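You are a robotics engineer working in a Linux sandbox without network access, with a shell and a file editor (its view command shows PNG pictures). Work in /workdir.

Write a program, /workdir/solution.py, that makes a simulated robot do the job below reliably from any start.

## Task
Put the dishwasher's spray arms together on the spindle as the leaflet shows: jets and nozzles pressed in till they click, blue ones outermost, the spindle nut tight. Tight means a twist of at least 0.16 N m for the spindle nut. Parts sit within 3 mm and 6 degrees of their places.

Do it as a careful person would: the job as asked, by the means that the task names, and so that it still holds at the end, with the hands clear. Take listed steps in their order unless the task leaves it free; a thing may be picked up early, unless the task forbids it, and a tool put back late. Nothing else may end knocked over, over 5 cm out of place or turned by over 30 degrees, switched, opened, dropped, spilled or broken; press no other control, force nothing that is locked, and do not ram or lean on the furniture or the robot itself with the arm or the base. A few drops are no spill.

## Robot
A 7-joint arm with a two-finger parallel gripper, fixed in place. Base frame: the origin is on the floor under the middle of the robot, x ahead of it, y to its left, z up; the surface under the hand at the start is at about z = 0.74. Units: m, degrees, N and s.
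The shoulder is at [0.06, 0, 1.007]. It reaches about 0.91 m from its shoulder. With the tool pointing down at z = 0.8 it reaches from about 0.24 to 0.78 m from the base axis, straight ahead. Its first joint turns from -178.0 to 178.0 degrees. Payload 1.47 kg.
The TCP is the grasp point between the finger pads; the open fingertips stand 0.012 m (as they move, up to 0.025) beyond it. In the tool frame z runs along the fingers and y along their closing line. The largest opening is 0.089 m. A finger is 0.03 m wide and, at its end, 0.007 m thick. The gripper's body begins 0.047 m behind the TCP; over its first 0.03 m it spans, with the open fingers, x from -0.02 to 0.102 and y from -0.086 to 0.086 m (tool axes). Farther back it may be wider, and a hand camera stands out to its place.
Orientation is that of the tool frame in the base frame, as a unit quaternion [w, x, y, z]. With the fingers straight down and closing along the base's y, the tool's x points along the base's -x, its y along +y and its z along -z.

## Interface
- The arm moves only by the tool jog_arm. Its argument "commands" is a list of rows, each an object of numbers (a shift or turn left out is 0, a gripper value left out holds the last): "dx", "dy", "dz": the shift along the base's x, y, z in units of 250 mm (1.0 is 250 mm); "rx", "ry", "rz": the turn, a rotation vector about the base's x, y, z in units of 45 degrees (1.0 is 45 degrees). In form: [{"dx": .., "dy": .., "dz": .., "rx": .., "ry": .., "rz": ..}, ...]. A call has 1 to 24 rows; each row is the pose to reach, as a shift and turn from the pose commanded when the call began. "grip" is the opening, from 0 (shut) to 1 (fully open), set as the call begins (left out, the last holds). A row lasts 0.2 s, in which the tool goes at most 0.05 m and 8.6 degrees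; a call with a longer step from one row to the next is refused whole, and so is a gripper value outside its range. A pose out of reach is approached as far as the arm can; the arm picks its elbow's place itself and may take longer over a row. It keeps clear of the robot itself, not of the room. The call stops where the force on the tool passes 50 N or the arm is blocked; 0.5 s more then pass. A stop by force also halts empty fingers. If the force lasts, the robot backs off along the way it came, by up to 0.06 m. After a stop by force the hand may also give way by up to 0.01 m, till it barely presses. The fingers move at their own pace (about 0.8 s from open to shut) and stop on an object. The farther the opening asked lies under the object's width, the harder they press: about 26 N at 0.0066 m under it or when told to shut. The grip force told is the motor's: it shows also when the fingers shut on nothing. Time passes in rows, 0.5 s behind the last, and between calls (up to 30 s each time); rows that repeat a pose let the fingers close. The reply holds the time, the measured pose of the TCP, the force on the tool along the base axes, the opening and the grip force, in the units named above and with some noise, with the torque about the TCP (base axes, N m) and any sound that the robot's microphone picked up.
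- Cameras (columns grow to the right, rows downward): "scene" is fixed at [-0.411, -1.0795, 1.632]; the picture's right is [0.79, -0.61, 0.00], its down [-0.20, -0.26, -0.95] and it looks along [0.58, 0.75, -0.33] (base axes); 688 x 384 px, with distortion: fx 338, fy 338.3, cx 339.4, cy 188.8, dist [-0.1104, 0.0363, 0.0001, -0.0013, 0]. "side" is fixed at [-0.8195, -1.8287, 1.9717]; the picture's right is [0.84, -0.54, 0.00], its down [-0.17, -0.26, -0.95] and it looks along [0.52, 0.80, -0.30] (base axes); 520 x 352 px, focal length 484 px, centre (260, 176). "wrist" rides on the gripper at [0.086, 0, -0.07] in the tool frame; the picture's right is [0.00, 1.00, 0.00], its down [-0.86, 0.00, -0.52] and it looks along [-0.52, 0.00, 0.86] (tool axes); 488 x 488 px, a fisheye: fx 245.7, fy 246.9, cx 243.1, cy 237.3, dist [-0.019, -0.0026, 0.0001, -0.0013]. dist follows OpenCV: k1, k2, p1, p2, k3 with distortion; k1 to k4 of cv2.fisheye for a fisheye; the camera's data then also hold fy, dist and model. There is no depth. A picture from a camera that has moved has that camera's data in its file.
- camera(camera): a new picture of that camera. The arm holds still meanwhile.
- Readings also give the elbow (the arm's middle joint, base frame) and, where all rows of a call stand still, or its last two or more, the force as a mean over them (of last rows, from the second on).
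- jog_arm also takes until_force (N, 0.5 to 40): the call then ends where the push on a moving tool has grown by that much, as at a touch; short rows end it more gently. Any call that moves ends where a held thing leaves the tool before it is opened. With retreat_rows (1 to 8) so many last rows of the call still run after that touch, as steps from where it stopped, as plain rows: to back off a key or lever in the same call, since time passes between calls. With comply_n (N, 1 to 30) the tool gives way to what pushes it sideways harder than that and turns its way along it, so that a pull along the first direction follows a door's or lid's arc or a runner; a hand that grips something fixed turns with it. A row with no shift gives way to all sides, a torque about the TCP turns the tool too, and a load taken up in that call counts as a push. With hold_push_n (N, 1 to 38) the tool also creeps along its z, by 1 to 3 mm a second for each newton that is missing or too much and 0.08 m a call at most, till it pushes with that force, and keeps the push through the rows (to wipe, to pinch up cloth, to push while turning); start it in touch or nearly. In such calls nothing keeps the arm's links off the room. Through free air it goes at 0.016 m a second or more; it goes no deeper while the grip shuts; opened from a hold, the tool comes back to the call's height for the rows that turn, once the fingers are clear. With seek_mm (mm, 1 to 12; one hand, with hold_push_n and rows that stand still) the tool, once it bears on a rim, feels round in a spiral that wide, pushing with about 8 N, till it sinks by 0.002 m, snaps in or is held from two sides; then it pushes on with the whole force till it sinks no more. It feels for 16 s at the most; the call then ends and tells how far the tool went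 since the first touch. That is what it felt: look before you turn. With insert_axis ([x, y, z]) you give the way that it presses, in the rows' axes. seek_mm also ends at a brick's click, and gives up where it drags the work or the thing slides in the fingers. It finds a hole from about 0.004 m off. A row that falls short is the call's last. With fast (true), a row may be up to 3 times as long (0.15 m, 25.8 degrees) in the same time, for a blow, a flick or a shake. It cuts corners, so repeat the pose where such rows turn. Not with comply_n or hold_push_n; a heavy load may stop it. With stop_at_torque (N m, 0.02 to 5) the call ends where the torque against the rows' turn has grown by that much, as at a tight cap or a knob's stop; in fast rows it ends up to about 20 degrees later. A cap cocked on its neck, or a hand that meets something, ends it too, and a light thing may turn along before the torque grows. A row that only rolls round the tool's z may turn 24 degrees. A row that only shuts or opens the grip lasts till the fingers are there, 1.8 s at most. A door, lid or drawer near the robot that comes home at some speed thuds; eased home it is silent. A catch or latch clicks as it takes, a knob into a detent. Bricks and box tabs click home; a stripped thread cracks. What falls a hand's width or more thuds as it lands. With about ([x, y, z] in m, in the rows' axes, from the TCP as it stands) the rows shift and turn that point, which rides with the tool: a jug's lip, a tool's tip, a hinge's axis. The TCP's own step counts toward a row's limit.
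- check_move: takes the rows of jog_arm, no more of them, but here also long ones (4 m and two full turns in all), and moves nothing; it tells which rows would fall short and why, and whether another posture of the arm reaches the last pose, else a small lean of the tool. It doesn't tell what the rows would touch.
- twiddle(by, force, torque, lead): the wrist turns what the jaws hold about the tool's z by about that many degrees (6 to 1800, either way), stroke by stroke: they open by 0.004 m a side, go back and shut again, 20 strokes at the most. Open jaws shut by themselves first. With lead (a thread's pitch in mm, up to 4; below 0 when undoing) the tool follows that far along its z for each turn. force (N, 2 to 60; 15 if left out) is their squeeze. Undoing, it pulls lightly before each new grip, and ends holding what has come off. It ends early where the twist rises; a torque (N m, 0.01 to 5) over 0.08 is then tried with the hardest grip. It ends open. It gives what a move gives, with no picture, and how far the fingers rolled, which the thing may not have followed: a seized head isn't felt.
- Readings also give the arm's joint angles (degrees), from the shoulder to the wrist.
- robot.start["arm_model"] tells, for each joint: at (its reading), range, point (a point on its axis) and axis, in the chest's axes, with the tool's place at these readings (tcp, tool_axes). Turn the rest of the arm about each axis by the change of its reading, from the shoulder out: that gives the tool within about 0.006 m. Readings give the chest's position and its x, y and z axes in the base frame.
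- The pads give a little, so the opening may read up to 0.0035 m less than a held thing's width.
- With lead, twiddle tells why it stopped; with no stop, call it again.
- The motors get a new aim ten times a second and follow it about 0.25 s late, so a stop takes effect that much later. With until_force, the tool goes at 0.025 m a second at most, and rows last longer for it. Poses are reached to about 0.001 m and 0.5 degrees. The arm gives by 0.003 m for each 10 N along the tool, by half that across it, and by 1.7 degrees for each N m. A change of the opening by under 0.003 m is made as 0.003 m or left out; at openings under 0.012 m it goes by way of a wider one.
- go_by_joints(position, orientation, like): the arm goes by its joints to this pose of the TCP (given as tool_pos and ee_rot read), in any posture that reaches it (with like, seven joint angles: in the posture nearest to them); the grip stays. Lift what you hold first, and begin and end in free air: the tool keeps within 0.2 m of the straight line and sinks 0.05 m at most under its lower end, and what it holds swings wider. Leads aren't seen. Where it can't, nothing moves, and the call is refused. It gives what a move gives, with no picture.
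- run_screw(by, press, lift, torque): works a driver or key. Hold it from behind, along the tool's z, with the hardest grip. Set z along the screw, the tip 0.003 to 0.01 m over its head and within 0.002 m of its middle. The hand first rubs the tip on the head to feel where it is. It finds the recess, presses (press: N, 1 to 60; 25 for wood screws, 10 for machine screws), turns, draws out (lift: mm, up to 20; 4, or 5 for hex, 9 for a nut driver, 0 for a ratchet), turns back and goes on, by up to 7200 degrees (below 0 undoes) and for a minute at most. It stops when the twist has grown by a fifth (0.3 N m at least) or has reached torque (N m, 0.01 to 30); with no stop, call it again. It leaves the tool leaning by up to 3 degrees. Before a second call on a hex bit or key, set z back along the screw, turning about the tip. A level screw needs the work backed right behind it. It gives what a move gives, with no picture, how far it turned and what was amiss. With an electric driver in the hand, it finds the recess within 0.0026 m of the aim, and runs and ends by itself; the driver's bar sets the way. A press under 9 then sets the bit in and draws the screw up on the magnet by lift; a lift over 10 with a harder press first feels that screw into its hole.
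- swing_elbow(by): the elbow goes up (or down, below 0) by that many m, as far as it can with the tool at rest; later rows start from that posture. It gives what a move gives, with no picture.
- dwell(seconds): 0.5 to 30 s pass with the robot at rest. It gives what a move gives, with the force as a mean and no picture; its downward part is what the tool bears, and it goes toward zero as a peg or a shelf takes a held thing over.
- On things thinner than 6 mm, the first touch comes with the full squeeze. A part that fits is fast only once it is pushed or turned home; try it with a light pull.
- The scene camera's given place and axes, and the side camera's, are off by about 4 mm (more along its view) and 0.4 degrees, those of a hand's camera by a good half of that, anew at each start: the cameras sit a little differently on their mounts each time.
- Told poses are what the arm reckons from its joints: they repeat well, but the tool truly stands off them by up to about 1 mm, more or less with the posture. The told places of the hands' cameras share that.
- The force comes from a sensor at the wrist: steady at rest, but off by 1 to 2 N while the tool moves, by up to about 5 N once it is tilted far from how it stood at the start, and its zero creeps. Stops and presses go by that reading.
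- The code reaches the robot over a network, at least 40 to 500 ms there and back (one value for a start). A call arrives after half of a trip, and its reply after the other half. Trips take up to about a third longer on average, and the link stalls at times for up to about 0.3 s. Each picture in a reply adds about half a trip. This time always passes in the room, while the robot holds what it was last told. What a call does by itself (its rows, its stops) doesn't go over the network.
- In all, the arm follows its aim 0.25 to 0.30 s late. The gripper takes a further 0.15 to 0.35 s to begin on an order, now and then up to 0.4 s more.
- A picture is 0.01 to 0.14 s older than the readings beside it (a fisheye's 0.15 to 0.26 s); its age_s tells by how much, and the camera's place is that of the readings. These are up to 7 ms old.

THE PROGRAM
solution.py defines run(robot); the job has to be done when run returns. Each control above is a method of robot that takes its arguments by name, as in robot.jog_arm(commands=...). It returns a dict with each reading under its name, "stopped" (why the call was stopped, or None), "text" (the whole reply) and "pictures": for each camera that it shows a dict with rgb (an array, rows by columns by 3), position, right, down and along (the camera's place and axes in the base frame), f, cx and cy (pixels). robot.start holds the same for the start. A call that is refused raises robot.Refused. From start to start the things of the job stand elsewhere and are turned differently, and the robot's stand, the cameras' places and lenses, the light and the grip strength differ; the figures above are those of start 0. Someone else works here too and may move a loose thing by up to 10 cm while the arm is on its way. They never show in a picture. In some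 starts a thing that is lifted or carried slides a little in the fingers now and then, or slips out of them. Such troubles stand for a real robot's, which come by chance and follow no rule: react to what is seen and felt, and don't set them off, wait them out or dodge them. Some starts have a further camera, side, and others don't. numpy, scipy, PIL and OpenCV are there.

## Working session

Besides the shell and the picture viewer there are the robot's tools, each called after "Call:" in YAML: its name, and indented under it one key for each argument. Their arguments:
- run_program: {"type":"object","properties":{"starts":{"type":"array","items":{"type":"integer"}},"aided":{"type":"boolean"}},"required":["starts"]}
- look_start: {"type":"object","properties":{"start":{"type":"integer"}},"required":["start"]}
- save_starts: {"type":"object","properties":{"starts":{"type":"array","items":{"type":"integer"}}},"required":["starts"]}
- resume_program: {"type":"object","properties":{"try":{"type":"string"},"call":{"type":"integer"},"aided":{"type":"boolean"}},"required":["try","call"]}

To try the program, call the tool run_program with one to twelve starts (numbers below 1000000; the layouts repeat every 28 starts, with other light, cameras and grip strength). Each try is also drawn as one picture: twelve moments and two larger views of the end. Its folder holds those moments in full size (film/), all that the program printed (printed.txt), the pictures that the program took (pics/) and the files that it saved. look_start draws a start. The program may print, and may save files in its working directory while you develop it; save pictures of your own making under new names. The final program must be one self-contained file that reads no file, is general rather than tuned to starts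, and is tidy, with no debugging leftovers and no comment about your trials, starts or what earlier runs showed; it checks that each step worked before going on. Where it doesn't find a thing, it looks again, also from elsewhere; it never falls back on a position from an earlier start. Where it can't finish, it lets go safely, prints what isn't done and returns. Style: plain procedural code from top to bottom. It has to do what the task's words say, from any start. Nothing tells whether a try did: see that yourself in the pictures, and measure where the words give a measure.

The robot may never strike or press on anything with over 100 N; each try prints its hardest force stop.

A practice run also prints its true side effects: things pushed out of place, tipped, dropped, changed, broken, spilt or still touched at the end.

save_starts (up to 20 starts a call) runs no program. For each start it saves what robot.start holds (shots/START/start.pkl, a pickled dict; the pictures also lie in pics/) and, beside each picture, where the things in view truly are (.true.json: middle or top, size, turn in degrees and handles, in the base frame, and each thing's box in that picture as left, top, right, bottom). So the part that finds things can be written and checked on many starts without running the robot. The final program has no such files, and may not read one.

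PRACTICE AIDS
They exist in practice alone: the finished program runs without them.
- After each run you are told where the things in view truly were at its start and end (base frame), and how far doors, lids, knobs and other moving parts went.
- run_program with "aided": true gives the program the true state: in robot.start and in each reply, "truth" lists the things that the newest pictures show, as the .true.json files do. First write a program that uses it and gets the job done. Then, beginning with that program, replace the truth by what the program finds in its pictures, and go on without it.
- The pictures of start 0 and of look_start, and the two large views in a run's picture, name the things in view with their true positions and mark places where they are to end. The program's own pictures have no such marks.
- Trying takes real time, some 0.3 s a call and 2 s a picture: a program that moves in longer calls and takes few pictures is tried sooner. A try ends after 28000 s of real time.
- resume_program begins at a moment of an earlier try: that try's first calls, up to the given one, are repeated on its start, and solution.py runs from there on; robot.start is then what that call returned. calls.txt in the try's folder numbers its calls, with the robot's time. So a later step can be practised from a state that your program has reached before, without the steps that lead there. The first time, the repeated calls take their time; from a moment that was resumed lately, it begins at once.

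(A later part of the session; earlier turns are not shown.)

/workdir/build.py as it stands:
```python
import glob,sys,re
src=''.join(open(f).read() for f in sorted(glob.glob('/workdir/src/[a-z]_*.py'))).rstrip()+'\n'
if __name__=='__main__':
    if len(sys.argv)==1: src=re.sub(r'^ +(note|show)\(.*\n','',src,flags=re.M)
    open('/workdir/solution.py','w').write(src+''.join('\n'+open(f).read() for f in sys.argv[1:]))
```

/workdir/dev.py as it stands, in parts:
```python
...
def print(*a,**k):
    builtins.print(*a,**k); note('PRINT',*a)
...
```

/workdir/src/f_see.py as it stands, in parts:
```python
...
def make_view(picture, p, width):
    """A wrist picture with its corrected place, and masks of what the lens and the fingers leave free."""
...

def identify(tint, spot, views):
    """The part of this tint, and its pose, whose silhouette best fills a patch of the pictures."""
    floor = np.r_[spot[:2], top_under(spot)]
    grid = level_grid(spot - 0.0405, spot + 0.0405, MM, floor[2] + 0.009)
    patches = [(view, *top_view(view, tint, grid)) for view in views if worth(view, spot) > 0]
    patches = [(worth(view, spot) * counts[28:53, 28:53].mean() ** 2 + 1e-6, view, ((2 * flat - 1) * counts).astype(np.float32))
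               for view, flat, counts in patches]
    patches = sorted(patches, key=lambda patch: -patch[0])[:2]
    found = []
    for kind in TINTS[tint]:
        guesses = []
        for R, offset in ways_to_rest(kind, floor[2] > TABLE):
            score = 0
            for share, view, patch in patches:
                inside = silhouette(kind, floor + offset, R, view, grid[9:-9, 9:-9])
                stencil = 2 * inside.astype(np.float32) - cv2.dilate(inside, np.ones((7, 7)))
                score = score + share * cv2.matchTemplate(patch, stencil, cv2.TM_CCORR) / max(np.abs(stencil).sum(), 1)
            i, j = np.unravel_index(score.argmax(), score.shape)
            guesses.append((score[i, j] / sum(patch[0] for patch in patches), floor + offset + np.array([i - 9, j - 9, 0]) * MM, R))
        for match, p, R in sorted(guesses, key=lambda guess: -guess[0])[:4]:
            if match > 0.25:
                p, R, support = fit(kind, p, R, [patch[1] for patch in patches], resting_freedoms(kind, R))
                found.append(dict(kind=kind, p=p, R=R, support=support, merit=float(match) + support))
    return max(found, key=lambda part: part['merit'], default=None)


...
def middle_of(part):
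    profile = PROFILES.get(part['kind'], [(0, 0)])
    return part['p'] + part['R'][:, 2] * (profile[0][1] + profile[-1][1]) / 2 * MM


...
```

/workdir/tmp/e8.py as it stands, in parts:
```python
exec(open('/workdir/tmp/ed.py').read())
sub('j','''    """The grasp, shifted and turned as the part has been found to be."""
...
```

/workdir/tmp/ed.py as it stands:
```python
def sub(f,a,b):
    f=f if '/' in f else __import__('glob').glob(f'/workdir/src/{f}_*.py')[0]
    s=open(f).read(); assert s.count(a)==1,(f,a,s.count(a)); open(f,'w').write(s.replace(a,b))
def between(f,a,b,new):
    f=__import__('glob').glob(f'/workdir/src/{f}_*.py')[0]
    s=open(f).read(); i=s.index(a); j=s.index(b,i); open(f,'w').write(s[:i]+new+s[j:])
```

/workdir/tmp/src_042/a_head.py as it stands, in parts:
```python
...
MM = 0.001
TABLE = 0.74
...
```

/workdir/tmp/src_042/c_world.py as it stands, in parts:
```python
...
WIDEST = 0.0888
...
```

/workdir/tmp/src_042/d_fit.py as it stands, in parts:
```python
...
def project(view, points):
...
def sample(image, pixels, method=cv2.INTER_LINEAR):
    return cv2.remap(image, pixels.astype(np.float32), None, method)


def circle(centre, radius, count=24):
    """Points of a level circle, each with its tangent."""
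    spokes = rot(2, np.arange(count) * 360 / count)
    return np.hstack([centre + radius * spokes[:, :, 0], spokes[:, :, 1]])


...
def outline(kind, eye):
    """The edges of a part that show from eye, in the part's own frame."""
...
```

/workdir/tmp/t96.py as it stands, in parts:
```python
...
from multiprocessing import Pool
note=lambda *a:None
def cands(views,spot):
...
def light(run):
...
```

```bash
cd /workdir; cat tmp/replay.py; cat tmp/t94.py; grep -n "def is_upright\|def is_lying" -A6 src/*.py; cat src/h_plan.py
```

```text
exec(open('/workdir/tmp/lib.py').read())
import json
from PIL import Image
def stored(run):
    out=[]
    for f in sorted(glob.glob(f'/workdir/runs/{run}/pics/*_wrist.json'))[1:]:
        d=json.load(open(f)); d['rgb']=np.array(Image.open(f[:-4]+'png').convert('RGB')); d['n']=int(f[-14:-11])
        R=np.array([d['right'],d['down'],d['along']]).T@CAMERA_AXES
        d['p']=np.array(d['position'])-R@np.array([0.086,0,-0.07]); out.append(d)
    return out
def begin(run):
    P=stored(run)
    WORLD.clear()
    WORLD.update(eye=CAMERA_AT, axes=CAMERA_AXES, parts=[], strange=[], held=None, failed=[], taken=[], clicked=False, failures=0, todo=[s[0] for s in steps()],
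        fixed={'table': block((0.65, 0, TABLE - 0.1), (0.42, 1.5, 0.1))}, now={'joint angles':[-32,20,29,109,4,44,39],'width':WIDEST})
    V=lambda k:[make_view(d,d['p'],WIDEST) for d in P[k]]
    calibrate(V(slice(0,2)),WIDEST); map_fixtures(V(slice(0,2))); survey(V(slice(2,10)))
    return P
exec(open('/workdir/tmp/replay.py').read())
_n=note
note=lambda *a:_n(*a) if a[0]=='face' else None
P=begin('042_start300021'); D={d['n']:d for d in P}
WORLD['parts']=[]
V=[make_view(D[n],D[n]['p'],WIDEST) for n in (513,515,517,520,522,524,526,528)]
print('survey')
for part in small_parts(V,np.array([0.7,-0.5]),np.array([0.95,-0.2])): print(part['kind'],part['p'].round(3),part['R'][:,2].round(2),round(part['merit'],2))
for n in (534,551,567,569):
    print(n); d=D[n]
    for part in small_parts([make_view(d,d['p'],0.046)],d['p']-0.05,d['p']+0.05): print(part['kind'],part['p'].round(3),part['R'][:,2].round(2),round(part['merit'],2))
nut=part; WORLD['parts']=[nut]
for k in range(3):
    t=time.time(); g=any_grasp(nut,solids([nut])); 
    held=dict(gripped(nut,g['p'],g['R']),width=0.032,origin=middle_of(nut)); print('grasp',g['p'].round(3),g['R'][:,2].round(2),round(g['total'],1),way_up(held))
    WORLD.update(parts=[],held=held); x,y,z,w=Rotation.from_matrix(g['R']).as_quat(); WORLD['now'].update(tool_pos=g['p']+HOVER*Z,ee_rot=[w,x,y,z])
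    p,R,q=place_to_lay(held,seat_on_spindle('nut')); print('lay',p.round(3),R[:,2].round(2),'axis',(R@held['R'])[:,2].round(2),'lowest',hull_of_part(dict(held,p=p+R@held['p'],R=R@held['R']))[:,2].min()-TABLE,'table gap',hand_gap(p,R,np.array([b for b in hand_balls(0.044) if b[2]<-0.045]),[WORLD['fixed']['table']]),round(time.time()-t),'s')
    nut=settled('nut',p+R@held['p'],R@held['R']); WORLD.update(parts=[nut],held=None)
    if is_upright(nut): break
P=begin('042_start300015')
part=max(loose_parts('nozzle'),key=lambda p:p['p'][0]); print(part['p'].round(4))
WORLD['fixed'].pop('leaflet margin')
for f in (0,3,5):
    WORLD['failures']=f
    for name,among in (('now',solids([part])),('later',[*WORLD['fixed'].values()]+arms_to_come('nozzle'))):
        g=any_grasp(part,among); print(f,name,g and (g['skew'],round(g['cost'],1),round(g['total'],1),g['R'][:,2].round(2)))
src/h_plan.py:7:def is_upright(part):
src/h_plan.py-8-    return part['R'][2, 2] > 0.7
src/h_plan.py-9-
src/h_plan.py-10-
src/h_plan.py:11:def is_lying(part):
src/h_plan.py-12-    return abs(part['R'][2, 2]) < 0.7
src/h_plan.py-13-
src/h_plan.py-14-
src/h_plan.py-15-def hull_of_part(part):
src/h_plan.py-16-    return np.vstack([hull_of(solid) for solid in solids_of(part)])
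src/h_plan.py-17-
# ---------------------------------------------------------------- choosing grasps

HOVER = 0.06
STRAIN = 9.0


def is_upright(part):
    return part['R'][2, 2] > 0.7


def is_lying(part):
    return abs(part['R'][2, 2]) < 0.7


def hull_of_part(part):
    return np.vstack([hull_of(solid) for solid in solids_of(part)])


def floor_under(part):
    """The height that the fingertips have to stay above: that of the top under a part, or of a standing jet's collar."""
    return max(top_under(middle_of(part)), part['p'][2] * (part['kind'] in PLUGS and is_upright(part)))


def holds(part, skew):
    """Where the pads can meet a part: that point, the width there and the tool's heading."""
    kind, p, R = part['kind'], part['p'], part['R']
    if kind in ARMS:
        return [(p + R @ [x * MM, 0, ARMS[kind]['deck'] * 0.7 * MM], girth(kind), heading(R[:, 0]) + turn)
                for x in (0, 12, -12, 26, -26) for turn in (0, 180)]
    bottom, top = PROFILES[kind][0][1] * MM, PROFILES[kind][-1][1] * MM
    if not is_lying(part):
        return [(p + R[:, 2] * top * (0.7 if is_upright(part) else 0.35), girth(kind), yaw) for yaw in range(0, 360, 15)]
    yaw, middle = heading(R[:, 2]), middle_of(part)
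    if skew:
        spans = [(turn, (hull_of_part(part) - middle) @ rot(2, turn)[:, 1]) for turn in range(0, 360, 6)]
        return [(middle + rot(2, turn)[:, 1] * (span.max() + span.min()) / 2, round(np.ptp(span), 3), turn) for turn, span in spans]
    return ([(p + R[:, 2] * (0.0066 if kind in PLUGS else top / 2), girth(kind), yaw + turn) for turn in (0, 180)]
            + [(middle, top - bottom, yaw + turn) for turn in (90, 270)])


def fingertips(width):
    return corners((-0.0155, -width / 2 - 0.007, tip_of(width)), (0.0155, width / 2 + 0.007, tip_of(width)))


def lift_gap(p, R, width, among):
    """The least room that the hand has at this opening, between a grasp and hovering over it."""
    return np.min([hand_gap(p + z * Z, R, hand_balls(width), among) for z in (0, 0.01, 0.025, 0.04, HOVER)], 0)


def least_room():
    """The room that is asked for round the fingers: less of what was kept to spare, the more often a step has failed."""
    return 0.0008 - 0.0007 * np.clip(WORLD['failures'] - 1, 0, 4)


def grasps(part, among, skew):
    """Grasps that keep the fingers off everything else, each with its cost; the arm's reach is not yet weighed."""
    found, floor = [], floor_under(part)
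    rolls = (0, 6, -6, 12, -12) if (part['kind'] in ARMS or is_lying(part)) and not skew else (0,)
    for spot, width, yaw in holds(part, skew):
        for pitch, roll, inset in itertools.product((-10, -5, 0, 12, 25, 38, 50) + (60,) * skew, rolls, (5, 10, 15, 25)):
            R = tool(yaw, pitch, roll)
            p = spot - R @ [(inset - 15) * MM, 0, tip_of(width)]
            lowest = (p + fingertips(width + 0.004) @ R.T)[:, 2].min()
            depth = (lowest - floor - 0.001) / -R[2, 2]
            if depth > 0.0025:
                cost = (roll / 6) ** 2 + max(0.0055 - depth, 0) / 0.001 + (pitch / 60) ** 2 + abs(inset - 15) / 20
                if part['kind'] in ARMS:
                    cost += (norm((spot - part['p'])[:2]) / 0.02) ** 2
                found.append(dict(p=p + R[:, 2] * min(depth, 0.022), R=R, width=width, cost=cost, skew=skew))
    others, kept = [s for s in among if s is not WORLD['fixed']['table']], []
    for width in {g['width'] for g in found}:
        group = [g for g in found if g['width'] == width]
        p, R = np.array([g['p'] for g in group]), np.array([g['R'] for g in group])
        body = np.array([ball for ball in hand_balls(width) if ball[2] < -0.045])
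        off_table = hand_gap(p, R, body, [WORLD['fixed']['table']]) > 0.004
        shut = lift_gap(p, R, width, others) + 0.001
        for play in (0.014, 0.007):
            gap = np.minimum(lift_gap(p, R, width + play, others), shut + 0.002 * (play > 0.01))
            kept += [dict(g, open=width + play, cost=g['cost'] + (play < 0.01) + (max(0.006 - room, 0) / 0.003) ** 2)
                     for g, room, fine in zip(group, gap, off_table) if fine and room > (0.003 if play > 0.01 else least_room())]
    return sorted(kept, key=lambda g: g['cost'])


def strain_at(p, R, among, rise, near=None, limit=STRAIN):
    """The posture for hovering over a pose, and the strain of coming down from there."""
    q, high = best_posture(p + rise * Z, R, among, near)
    if high > limit:
        return None, np.inf
    low, strain = best_posture(p, R, among, q, 1 / 10)
    return (q, max(high, strain)) if strain <= limit and norm(low - q) < 60 else (None, np.inf)


def swing(a, b):
    """The least turn that takes direction a to b."""
    return turned(unit(np.cross(a, b)) * angle_between(a, b))


def gripped(part, p, R):
    """A part's pose in the frame of a tool that shuts on it at p, R: the pads centre it and turn it square."""
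    held = dict(part, p=(part['p'] - p) @ R, R=R.T @ part['R'], down=-Z @ R)
    middle, side, axis = middle_of(held), held['R'][:, 1], held['R'][:, 2]
    if part['kind'] in ARMS:
        turn = swing(side, Y * np.sign(side[1]))
    else:
        turn = swing(axis, axis * [1, 0, 1] if abs(axis[1]) < 0.8 else Y * np.sign(axis[1]))
    return dict(held, p=middle * [1, 0, 1] + turn @ (held['p'] - middle), R=turn @ held['R'])


def hand_for(held, p, R):
    """The tool's pose that brings a held part to p, R."""
    turn = R @ held['R'].T
    return p - turn @ held['p'], turn


def can_seat(held):
    """Whether a grasp leaves the part's seating face free and lets the camera look down on it."""
    axis, tips = held['R'][:, 2], fingertips(girth(held['kind']))
    if held['kind'] == 'nut':
        return axis[2] < -0.998 and abs(held['p'][0]) < 0.002
    level = abs(axis[1]) < 0.25 and axis[0] > -0.1 and axis[2] < 0.1
    return level and ((tips * [1, 0, 1] - held['p']) @ axis).min() > 0.0004


def deliveries(held, seat, among, least=0.0015, limit=STRAIN):
    """The turns about a seat's axis in which the hand can bring a held part down on it, each with its cost and posture."""
    balls, found = hand_balls(girth(held['kind']) + 0.008), []
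    balls[:, 3] -= 0.003 * (balls[:, 3] < 0.004)
    below = [solid for solid in among if solid[0][2] + solid[2][2] < seat['p'][2] - 0.016]
    outward = heading(seat['R'].T @ seat['p']) - heading(held['R'].T @ (X + Z))
    for spin in (0, 180) if held['kind'] in ARMS else outward + np.arange(-90, 91, 15):
        R = seat['R'] @ rot(2, spin)
        p, turn = hand_for(held, seat['p'], R)
        gap = hand_gap(p + np.linspace(0, seat['rise'], 8)[:, None] * Z, turn, balls, among).min()
        pressed = hand_gap(*hand_for(held, seat['p'] - seat['sag'] * Z, seat['tilt'] @ R), balls, below)
        if min(gap, pressed) > least:
            q, strain = strain_at(p, turn, among, seat['rise'], limit=limit)
            if q is not None:
                found.append((strain + (max(0.012 - pressed, 0) / 0.006) ** 2 + (max(0.004 - gap, 0) / 0.003) ** 2, R, q))
    return found


def plan(part, among, weigh=lambda held: 0, skew=False, limit=STRAIN):
    """The cheapest grasp, with the cost of what follows it given by weigh; None if there is none."""
    best, tried, body = None, 0, part_balls(part)
    if hand_gap(np.arange(0.03, 0.15, 0.01)[:, None] * Z, EYE3, body, among).min() < -0.003:
        return None
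    for grasp in grasps(part, among, skew):
        if tried > 60 or (best and grasp['cost'] > best['total'] - 2):
            break
        if any(norm(grasp['p'] - p) < 0.008 and norm(turn_of(grasp['R'] @ R.T)) < 20 for p, R in WORLD['failed']):
            continue
        after = weigh(gripped(part, grasp['p'], grasp['R']))
        if np.isfinite(after) and not (best and grasp['cost'] + after > best['total']):
            q, strain = strain_at(grasp['p'], grasp['R'], among, HOVER, joints(), limit)
            tried += bool(best)
            if q is not None and not (best and grasp['cost'] + after + strain >= best['total']):
                best = dict(grasp, q=q, total=grasp['cost'] + after + strain)
    return best


def plan_direct(part, seat, among):
    """A grasp in which the part can go straight to its seat; to some seat, if none is given."""
    strains = {}

    def weigh(held):
        if not can_seat(held):
            return np.inf
        if not seat:
            return 0
        key = tuple(np.round(np.r_[held['p'] * 300, held['R'][:, 2] * 20]))
        if key not in strains:
            strains[key] = min((way[0] for way in deliveries(held, seat, among)), default=np.inf)
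        return strains[key]

    return plan(part, among, weigh)
```

```bash
cd /workdir; python3 build.py dev.py; cat > tmp/t97.py <<'E'
exec(open('/workdir/tmp/t96.py').read().split("if __name__")[0])
import builtins
def allc(views,spot):
    got=[]
    def spy(*a,**k):
        if k.get('default',1) is None and isinstance(a[0],list): got.extend(a[0])
        return builtins.max(*a,**k)
    globals()['max']=spy
    best=identify('dull',np.r_[spot[:2],TABLE+0.009],views); del globals()['max']
    return got
P=light('039_start1014')
ims=[]
for d in P[-6:]:
    v=make_view(d,d['p'],0.046)
    if 0.80<d['p'][2]<0.84 and v['R'][2,2]<-0.99:
        for g in allc([v],d['p']):
            print(g['kind'],g['R'][:,2].round(2),((g['p']-d['p'])/MM).round(1),round(g['support'],2),round(g['merit'],2))
            if g['kind']=='nut' and abs(g['R'][2,2])>0.9:
                c=project(v,middle_of(g)); x0,y0=int(c[0])-45,int(c[1])-45
                im=cv2.resize(np.clip(v['rgb'][y0:y0+90,x0:x0+90]*1.5,0,255).astype(np.uint8),None,fx=6,fy=6,interpolation=cv2.INTER_CUBIC)
                raw=im.copy()
                own=outline('nut',(v['eye']-g['p'])@g['R'])
                for q in project(v,g['p']+own[:,:3]@g['R'].T): cv2.circle(im,(int((q[0]-x0+.5)*6),int((q[1]-y0+.5)*6)),2,(255,0,0),-1)
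                ims.append(im)
cv2.imwrite('tmp/o.png',np.hstack([raw]+ims)[...,::-1])
E
python3 tmp/t97.py
```

```text
grey jet [-0.56  0.83  0.  ] [ -5.8  -7.3 -75.3] 0.29 0.79
grey jet [ 0.73 -0.68 -0.  ] [ -9.2  -2.4 -75.4] 0.21 0.7
grey jet [-0.9   0.44  0.  ] [ -0.5  -8.3 -75.3] 0.22 0.71
grey jet [ 0.96 -0.27 -0.  ] [ -7.   -6.8 -75.4] 0.17 0.67
spacer [-1.    0.01  0.01] [ 14.4  -1.5 -72.4] 0.26 0.97
spacer [-0.96 -0.29  0.  ] [ 14.3   2.  -72.4] 0.34 1.03
spacer [ 0.97 -0.25 -0.01] [ -8.9   3.7 -72.4] 0.22 0.92
spacer [ 0.88 -0.48  0.03] [ -7.1   6.2 -72.3] 0.26 0.95
nut [ 0. -0. -1.] [ -1.3  -0.6 -66.3] 0.68 1.54
nut [0. 0. 1.] [  2.4  -0.4 -84.4] 0.54 1.37
nut [-1.   -0.07 -0.02] [ 17.3   0.5 -68.4] 0.42 1.23
nut [-0.97  0.22 -0.01] [ 17.1  -3.6 -68.4] 0.4 1.2
```

View /workdir/tmp/o.png

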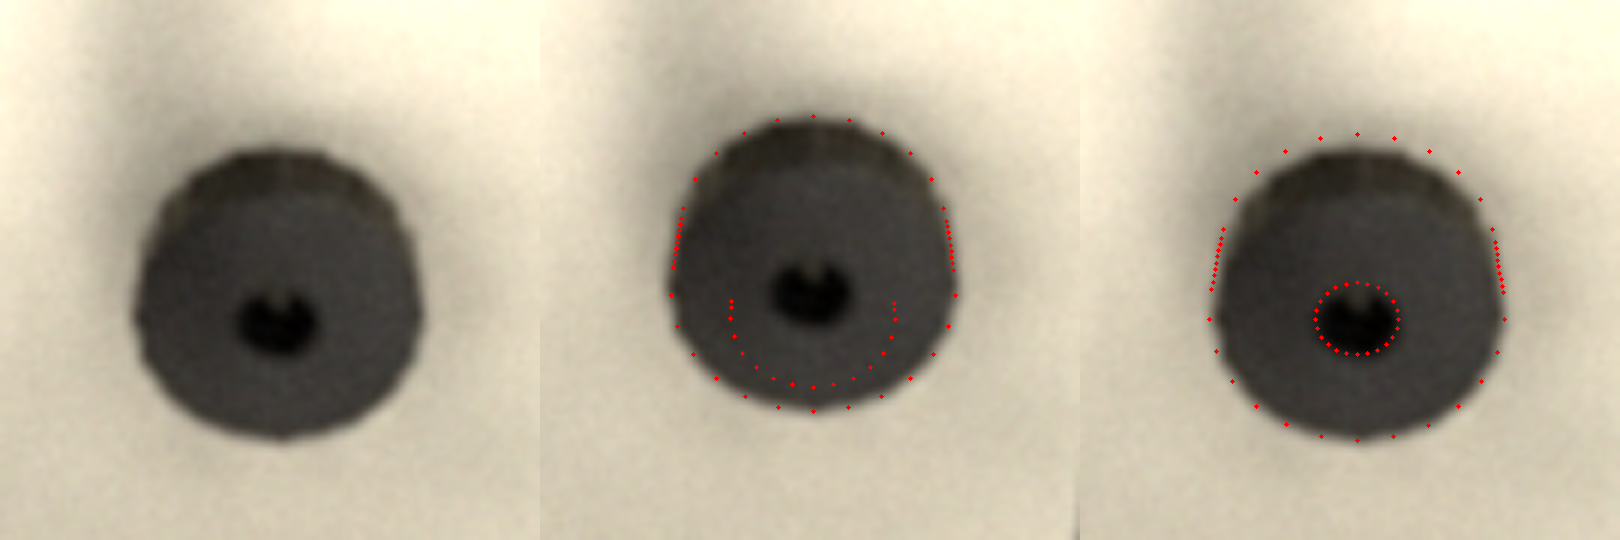

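```bash
cd /workdir; cat > tmp/e.py <<'E'
exec(open('/workdir/tmp/ed.py').read())
sub('f','''def identify(tint, spot, views):''','''def shows_boss(p, R, view):
    """Whether the face that a flat nut turns upward is the one with the bright boss in its middle."""
    rings = ((7, 18), (13, 18)) if R[2, 2] > 0 else ((7, 0), (13, 5))
    inner, outer = (np.median(sample(view['rgb'], project(view, p + circle(h * MM * Z, r * MM)[:, :3] @ R.T)[None])) for r, h in rings)
    note('boss', R[2, 2], inner, outer)
    return inner > 1.25 * outer


def identify(tint, spot, views):''')
sub('f','''                found.append(dict(kind=kind, p=p, R=R, support=support, merit=float(match) + support))''',
'''                wrong_face = kind == 'nut' and abs(R[2, 2]) > 0.7 and shows_boss(p, R, patches[0][1]) == (R[2, 2] > 0)
                found.append(dict(kind=kind, p=p, R=R, support=support, merit=float(match) + support - 0.5 * wrong_face))''')
E
python3 tmp/e.py; python3 build.py dev.py; sed -i 's/^note=lambda \*a:None/BOSS=[]\nnote=lambda *a:BOSS.append("%+.0f:%.2f"%(a[1],a[2]\/a[3])) if a[0]=="boss" else None/; s/    return best,\(.*\)$/    b=" ".join(BOSS); BOSS.clear(); return best,\1+" ["+b+"]"/' tmp/t96.py; time python3 tmp/t96.py
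```

```text
534 nut z+0 m1.44 s0.80 vs nut z+0 1.15 [] [0.4  0.92 0.02]
551 nut z-0 m1.40 s0.70 vs nut z+0 1.02 [] [ 0.48  0.88 -0.02]
567 nut z-1 m1.58 s0.88 vs nut z+0 1.16 [-1:2.31 +1:1.66 -1:2.31 +1:1.69] [ 0. -0. -1.]
569 nut z-1 m1.58 s0.88 vs nut z+0 1.13 [-1:2.32 +1:1.43 -1:2.32 +1:1.40] [ 0. -0. -1.]
survey nut z-0 m1.60 s0.89 vs nut z-0 1.33 [] [ 0.4   0.92 -0.02]
039_start1008 nut z+1 m1.65 s0.79 vs nut z-0 1.37 [+1:0.95 -1:0.93] off [ 1.9 -0.7]
039_start1009 nut z+1 m1.69 s0.83 vs nut z-0 1.39 [-1:0.97 +1:0.93] off [0.5 0.6]
039_start1010 nut z+1 m1.73 s0.88 vs nut z-0 1.37 [-1:1.08 +1:1.03] off [ 1.7 -0.6]
039_start1012 nut z+1 m1.75 s0.91 vs nut z-0 1.35 [+1:1.03 -1:0.98] off [-0.  -0.3]
039_start1013 nut z+1 m1.60 s0.74 vs nut z-0 1.33 [-1:0.91 +1:0.99] off [0.9 0.2]
039_start1014 nut z+1 m1.37 s0.54 vs nut z-0 1.23 [-1:0.94 +1:0.98] off [2.8 0.6]
039_start1016 nut z+1 m1.73 s0.87 vs nut z-0 1.36 [+1:0.93 -1:0.96] off [ 1.8 -1.7]
039_start1017 nut z+1 m1.57 s0.73 vs nut z-0 1.32 [-1:0.93 +1:0.98] off [1.8 1.3]
039_start1019 nut z+1 m1.60 s0.76 vs nut z-0 1.33 [-1:1.02 +1:1.03] off [-1.   0.9]
039_start1021 nut z+1 m1.63 s0.80 vs nut z-0 1.29 [-1:1.00 +1:1.00] off [ 2.1 -1.4]
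039_start1022 nut z+1 m1.71 s0.83 vs nut z-0 1.23 [+1:0.92 -1:0.95] off [-0.4  0. ]
039_start1031 nut z+1 m1.75 s0.88 vs nut z-0 1.38 [-1:0.96 +1:0.92] off [0.3 1.1]
040_start1011 nut z+1 m1.68 s0.82 vs nut z-0 1.38 [+1:0.92 -1:0.90] off [ 0.7 -0.4]
040_start1015 nut z+1 m1.72 s0.83 vs nut z-0 1.42 [-1:0.94 +1:1.00] off [-0.3  0.2]
040_start1018 nut z+1 m1.67 s0.80 vs nut z-0 1.42 [+1:0.92 -1:0.96] off [-0.2  1.7]
040_start1020 nut z+1 m1.65 s0.77 vs nut z+0 1.33 [+1:0.95 -1:0.94] off [0.  0.6]
040_start1023 nut z+1 m1.68 s0.82 vs nut z-0 1.31 [-1:0.91 +1:0.94] off [0.8 0.5]
040_start1024 nut z+1 m1.56 s0.71 vs nut z-0 1.35 [+1:0.94 -1:0.89] off [0.3 0.2]
040_start1025 nut z+1 m1.64 s0.77 vs nut z-0 1.33 [-1:0.95 +1:0.88] off [0.9 0.3]
040_start1026 nut z+1 m1.54 s0.70 vs nut z-0 1.30 [-1:0.98 +1:0.94] off [-0.6 -0.7]
040_start1027 nut z+1 m1.68 s0.82 vs nut z-0 1.32 [-1:0.96 +1:0.99] off [1.3 0.7]
040_start1028 
040_start1029 nut z+1 m1.66 s0.80 vs nut z-0 1.35 [-1:0.91 +1:0.98] off [1.3 0.2]
040_start1030 nut z+1 m1.77 s0.92 vs nut z+0 1.32 [+1:0.99 -1:0.96] off [-0.1  0.1]
041_start1032 nut z+1 m1.63 s0.77 vs nut z-0 1.39 [+1:0.97 -1:0.97] off [ 1.2 -0. ]
041_start1033 nut z+1 m1.70 s0.86 vs nut z-0 1.39 [+1:0.96 -1:1.04] off [-0.4  0.7]
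041_start1034 nut z+1 m1.54 s0.69 vs nut z-0 1.31 [-1:0.92 +1:0.94] off [ 1.9 -0.7]
041_start1035 nut z+1 m1.71 s0.83 vs nut z-0 1.40 [+1:0.88 -1:0.88] off [ 0.8 -0.5]
041_start20001 nut z+1 m1.68 s0.82 vs nut z-0 1.38 [+1:0.92 -1:0.96] off [0.5 0.4]
041_start20006 nut z+1 m1.61 s0.76 vs nut z-0 1.33 [-1:0.98 +1:0.92] off [0.1 0.4]
041_start20011 nut z+1 m1.58 s0.73 vs nut z-0 1.28 [-1:0.97 +1:1.00] off [1.4 0.7]
041_start20016 nut z+1 m1.76 s0.89 vs nut z+0 1.31 [+1:0.96 -1:0.94] off [ 1.5 -0.8]
041_start20021 nut z+1 m1.68 s0.82 vs nut z-0 1.34 [-1:0.94 +1:0.95] off [-0.3 -0.8]
041_start20026 nut z+1 m1.66 s0.80 vs nut z-0 1.37 [+1:0.97 -1:0.92] off [-0.   1.2]
041_start20031 nut z+1 m1.70 s0.85 vs nut z-0 1.34 [-1:0.91 +1:0.96] off [ 2.4 -1. ]
041_start20036 nut z+1 m1.54 s0.71 vs nut z-0 1.31 [-1:0.94 +1:0.98] off [0.9 0.5]
042_start300003 nut z+1 m1.70 s0.85 vs nut z-0 1.32 [-1:0.95 +1:0.98] off [1.9 0.3]
042_start300006 nut z+1 m1.69 s0.82 vs nut z-0 1.28 [+1:0.89 -1:0.94] off [-0.3 -0.1]
042_start300009 nut z+1 m1.69 s0.82 vs nut z-0 1.35 [+1:0.91 -1:0.96] off [-0.1 -0. ]
042_start300012 nut z+1 m1.66 s0.79 vs nut z-0 1.38 [-1:0.97 +1:0.98] off [-0.9  0. ]
042_start300015 
042_start300018 nut z+1 m1.66 s0.78 vs nut z-0 1.40 [+1:0.98 -1:0.94] off [ 1.3 -0.2]
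042_start300021 
042_start300024 nut z+1 m1.69 s0.85 vs nut z-0 1.33 [+1:1.00 -1:1.00] off [0.2 0.4]
042_start300027 nut z+1 m1.67 s0.79 vs nut z-0 1.36 [-1:0.97 +1:1.01] off [ 0.4 -0.1]
042_start300030 nut z+1 m1.67 s0.79 vs nut z-0 1.36 [+1:0.90 -1:0.93] off [-0.1  0.7]
042_start300033 nut z+1 m1.64 s0.83 vs nut z-0 1.23 [+1:1.01 -1:1.01] off [ 1.7 -0.7]
042_start300036 nut z+1 m1.50 s0.66 vs nut z-0 1.28 [-1:0.99 +1:0.90] off [ 1.4 -0.2]
real	0m10.630s
user	0m16.328s
sys	0m1.037s
```

```bash
cd /workdir; cat > tmp/t98.py <<'E'
exec(open('/workdir/tmp/t96.py').read().split("if __name__")[0])
def one(run):
    P=light(run); out=''
    for d in P[-6:]:
        v=make_view(d,d['p'],0.046)
        if 0.80<d['p'][2]<0.84 and v['R'][2,2]<-0.99:
            try:
                best,s=cands([make_view(e,e['p'],WIDEST) for e in P[2:10]],d['p']); out+=s+' off '+str(np.round((middle_of(best)-d['p'])/MM,1)[:2])
            except Exception as e: out+='none'
    return run,out
if __name__=='__main__':
    runs=[r.split('/')[-1] for r in sorted(glob.glob('/workdir/runs/039_*')+glob.glob('/workdir/runs/04[0-2]_*'))]
    with Pool(2) as pool:
        for r in pool.map(one,runs): print(*r)
E
time python3 tmp/t98.py
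```

```text
039_start1008 none
039_start1009 none
039_start1010 none
039_start1012 nut z+1 m1.62 s0.85 vs nut z-0 1.19 [-1:1.00 +1:1.00] off [-0.1  0.1]
039_start1013 none
039_start1014 none
039_start1016 none
039_start1017 none
039_start1019 nut z+1 m1.60 s0.79 vs nut z-0 1.28 [-1:1.01 +1:1.02] off [-0.5 -0.4]
039_start1021 nut z+1 m1.58 s0.89 vs nut z+0 1.14 [-1:0.99 +1:1.01] off [ 0.2 -0.7]
039_start1022 nut z+1 m1.58 s0.78 vs nut z-0 1.29 [+1:1.01 -1:0.99] off [0.5 0.3]
039_start1031 nut z+1 m1.70 s0.93 vs nut z-0 1.25 [-1:1.03 +1:1.04] off [-0.5 -0.6]
040_start1011 nut z+1 m1.70 s0.98 vs nut z+0 1.17 [+1:1.03 -1:1.00] off [-0.7  1. ]
040_start1015 nut z+1 m1.75 s0.98 vs nut z+0 1.15 [-1:1.03 +1:1.05] off [-1.1  0.4]
040_start1018 nut z+1 m1.42 s0.89 vs nut z-0 0.91 [-1:1.00 +1:1.03] off [-0.5 -0.3]
040_start1020 none
040_start1023 none
040_start1024 none
040_start1025 nut z+1 m1.54 s0.83 vs nut z+0 1.14 [-1:1.00 +1:1.02] off [ 0.1 -0.4]
040_start1026 nut z+1 m1.58 s0.82 vs nut z+0 1.12 [-1:1.00 +1:1.00] off [-0.4  1.1]
040_start1027 none
040_start1028 
040_start1029 none
040_start1030 nut z+1 m1.62 s0.97 vs nut z+0 1.14 [+1:1.02 -1:1.00] off [-0.1  0.8]
041_start1032 none
041_start1033 nut z+1 m1.74 s0.96 vs nut z+0 1.19 [+1:1.02 -1:1.03] off [-0.4  0.3]
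041_start1034 none
041_start1035 none
041_start20001 none
041_start20006 nut z+1 m1.62 s0.87 vs nut z+0 1.15 [-1:1.01 +1:0.99] off [0.4 0.3]
041_start20011 none
041_start20016 none
041_start20021 none
041_start20026 none
041_start20031 nut z+1 m1.75 s0.91 vs nut z-0 1.33 [+1:1.03 -1:1.01] off [1.2 1.5]
041_start20036 none
042_start300003 nut z+1 m1.79 s0.96 vs nut z-0 1.32 [-1:1.01 +1:1.03] off [0.5 0.6]
042_start300006 nut z+1 m1.48 s0.79 vs nut z-0 1.08 [-1:1.01 +1:1.00] off [-0.6  0.6]
042_start300009 nut z+1 m1.63 s0.96 vs nut z+0 1.11 [-1:1.03 +1:1.02] off [-0.3  0.5]
042_start300012 none
042_start300015 
042_start300018 none
042_start300021 
042_start300024 nut z+1 m1.54 s0.80 vs nut z+0 1.14 [+1:1.00 -1:0.99] off [0.4 0.4]
042_start300027 nut z+1 m1.70 s0.96 vs nut z-0 1.13 [+1:1.02 -1:1.03] off [0.1 0.6]
042_start300030 nut z+1 m1.72 s0.98 vs nut z+0 1.23 [+1:1.04 -1:0.98] off [-1.  -0.9]
042_start300033 nut z+1 m1.60 s0.88 vs nut z+0 1.17 [-1:0.98 +1:1.00] off [-0.1  0.3]
042_start300036 none
real	0m16.914s
user	0m27.549s
sys	0m2.408s
```

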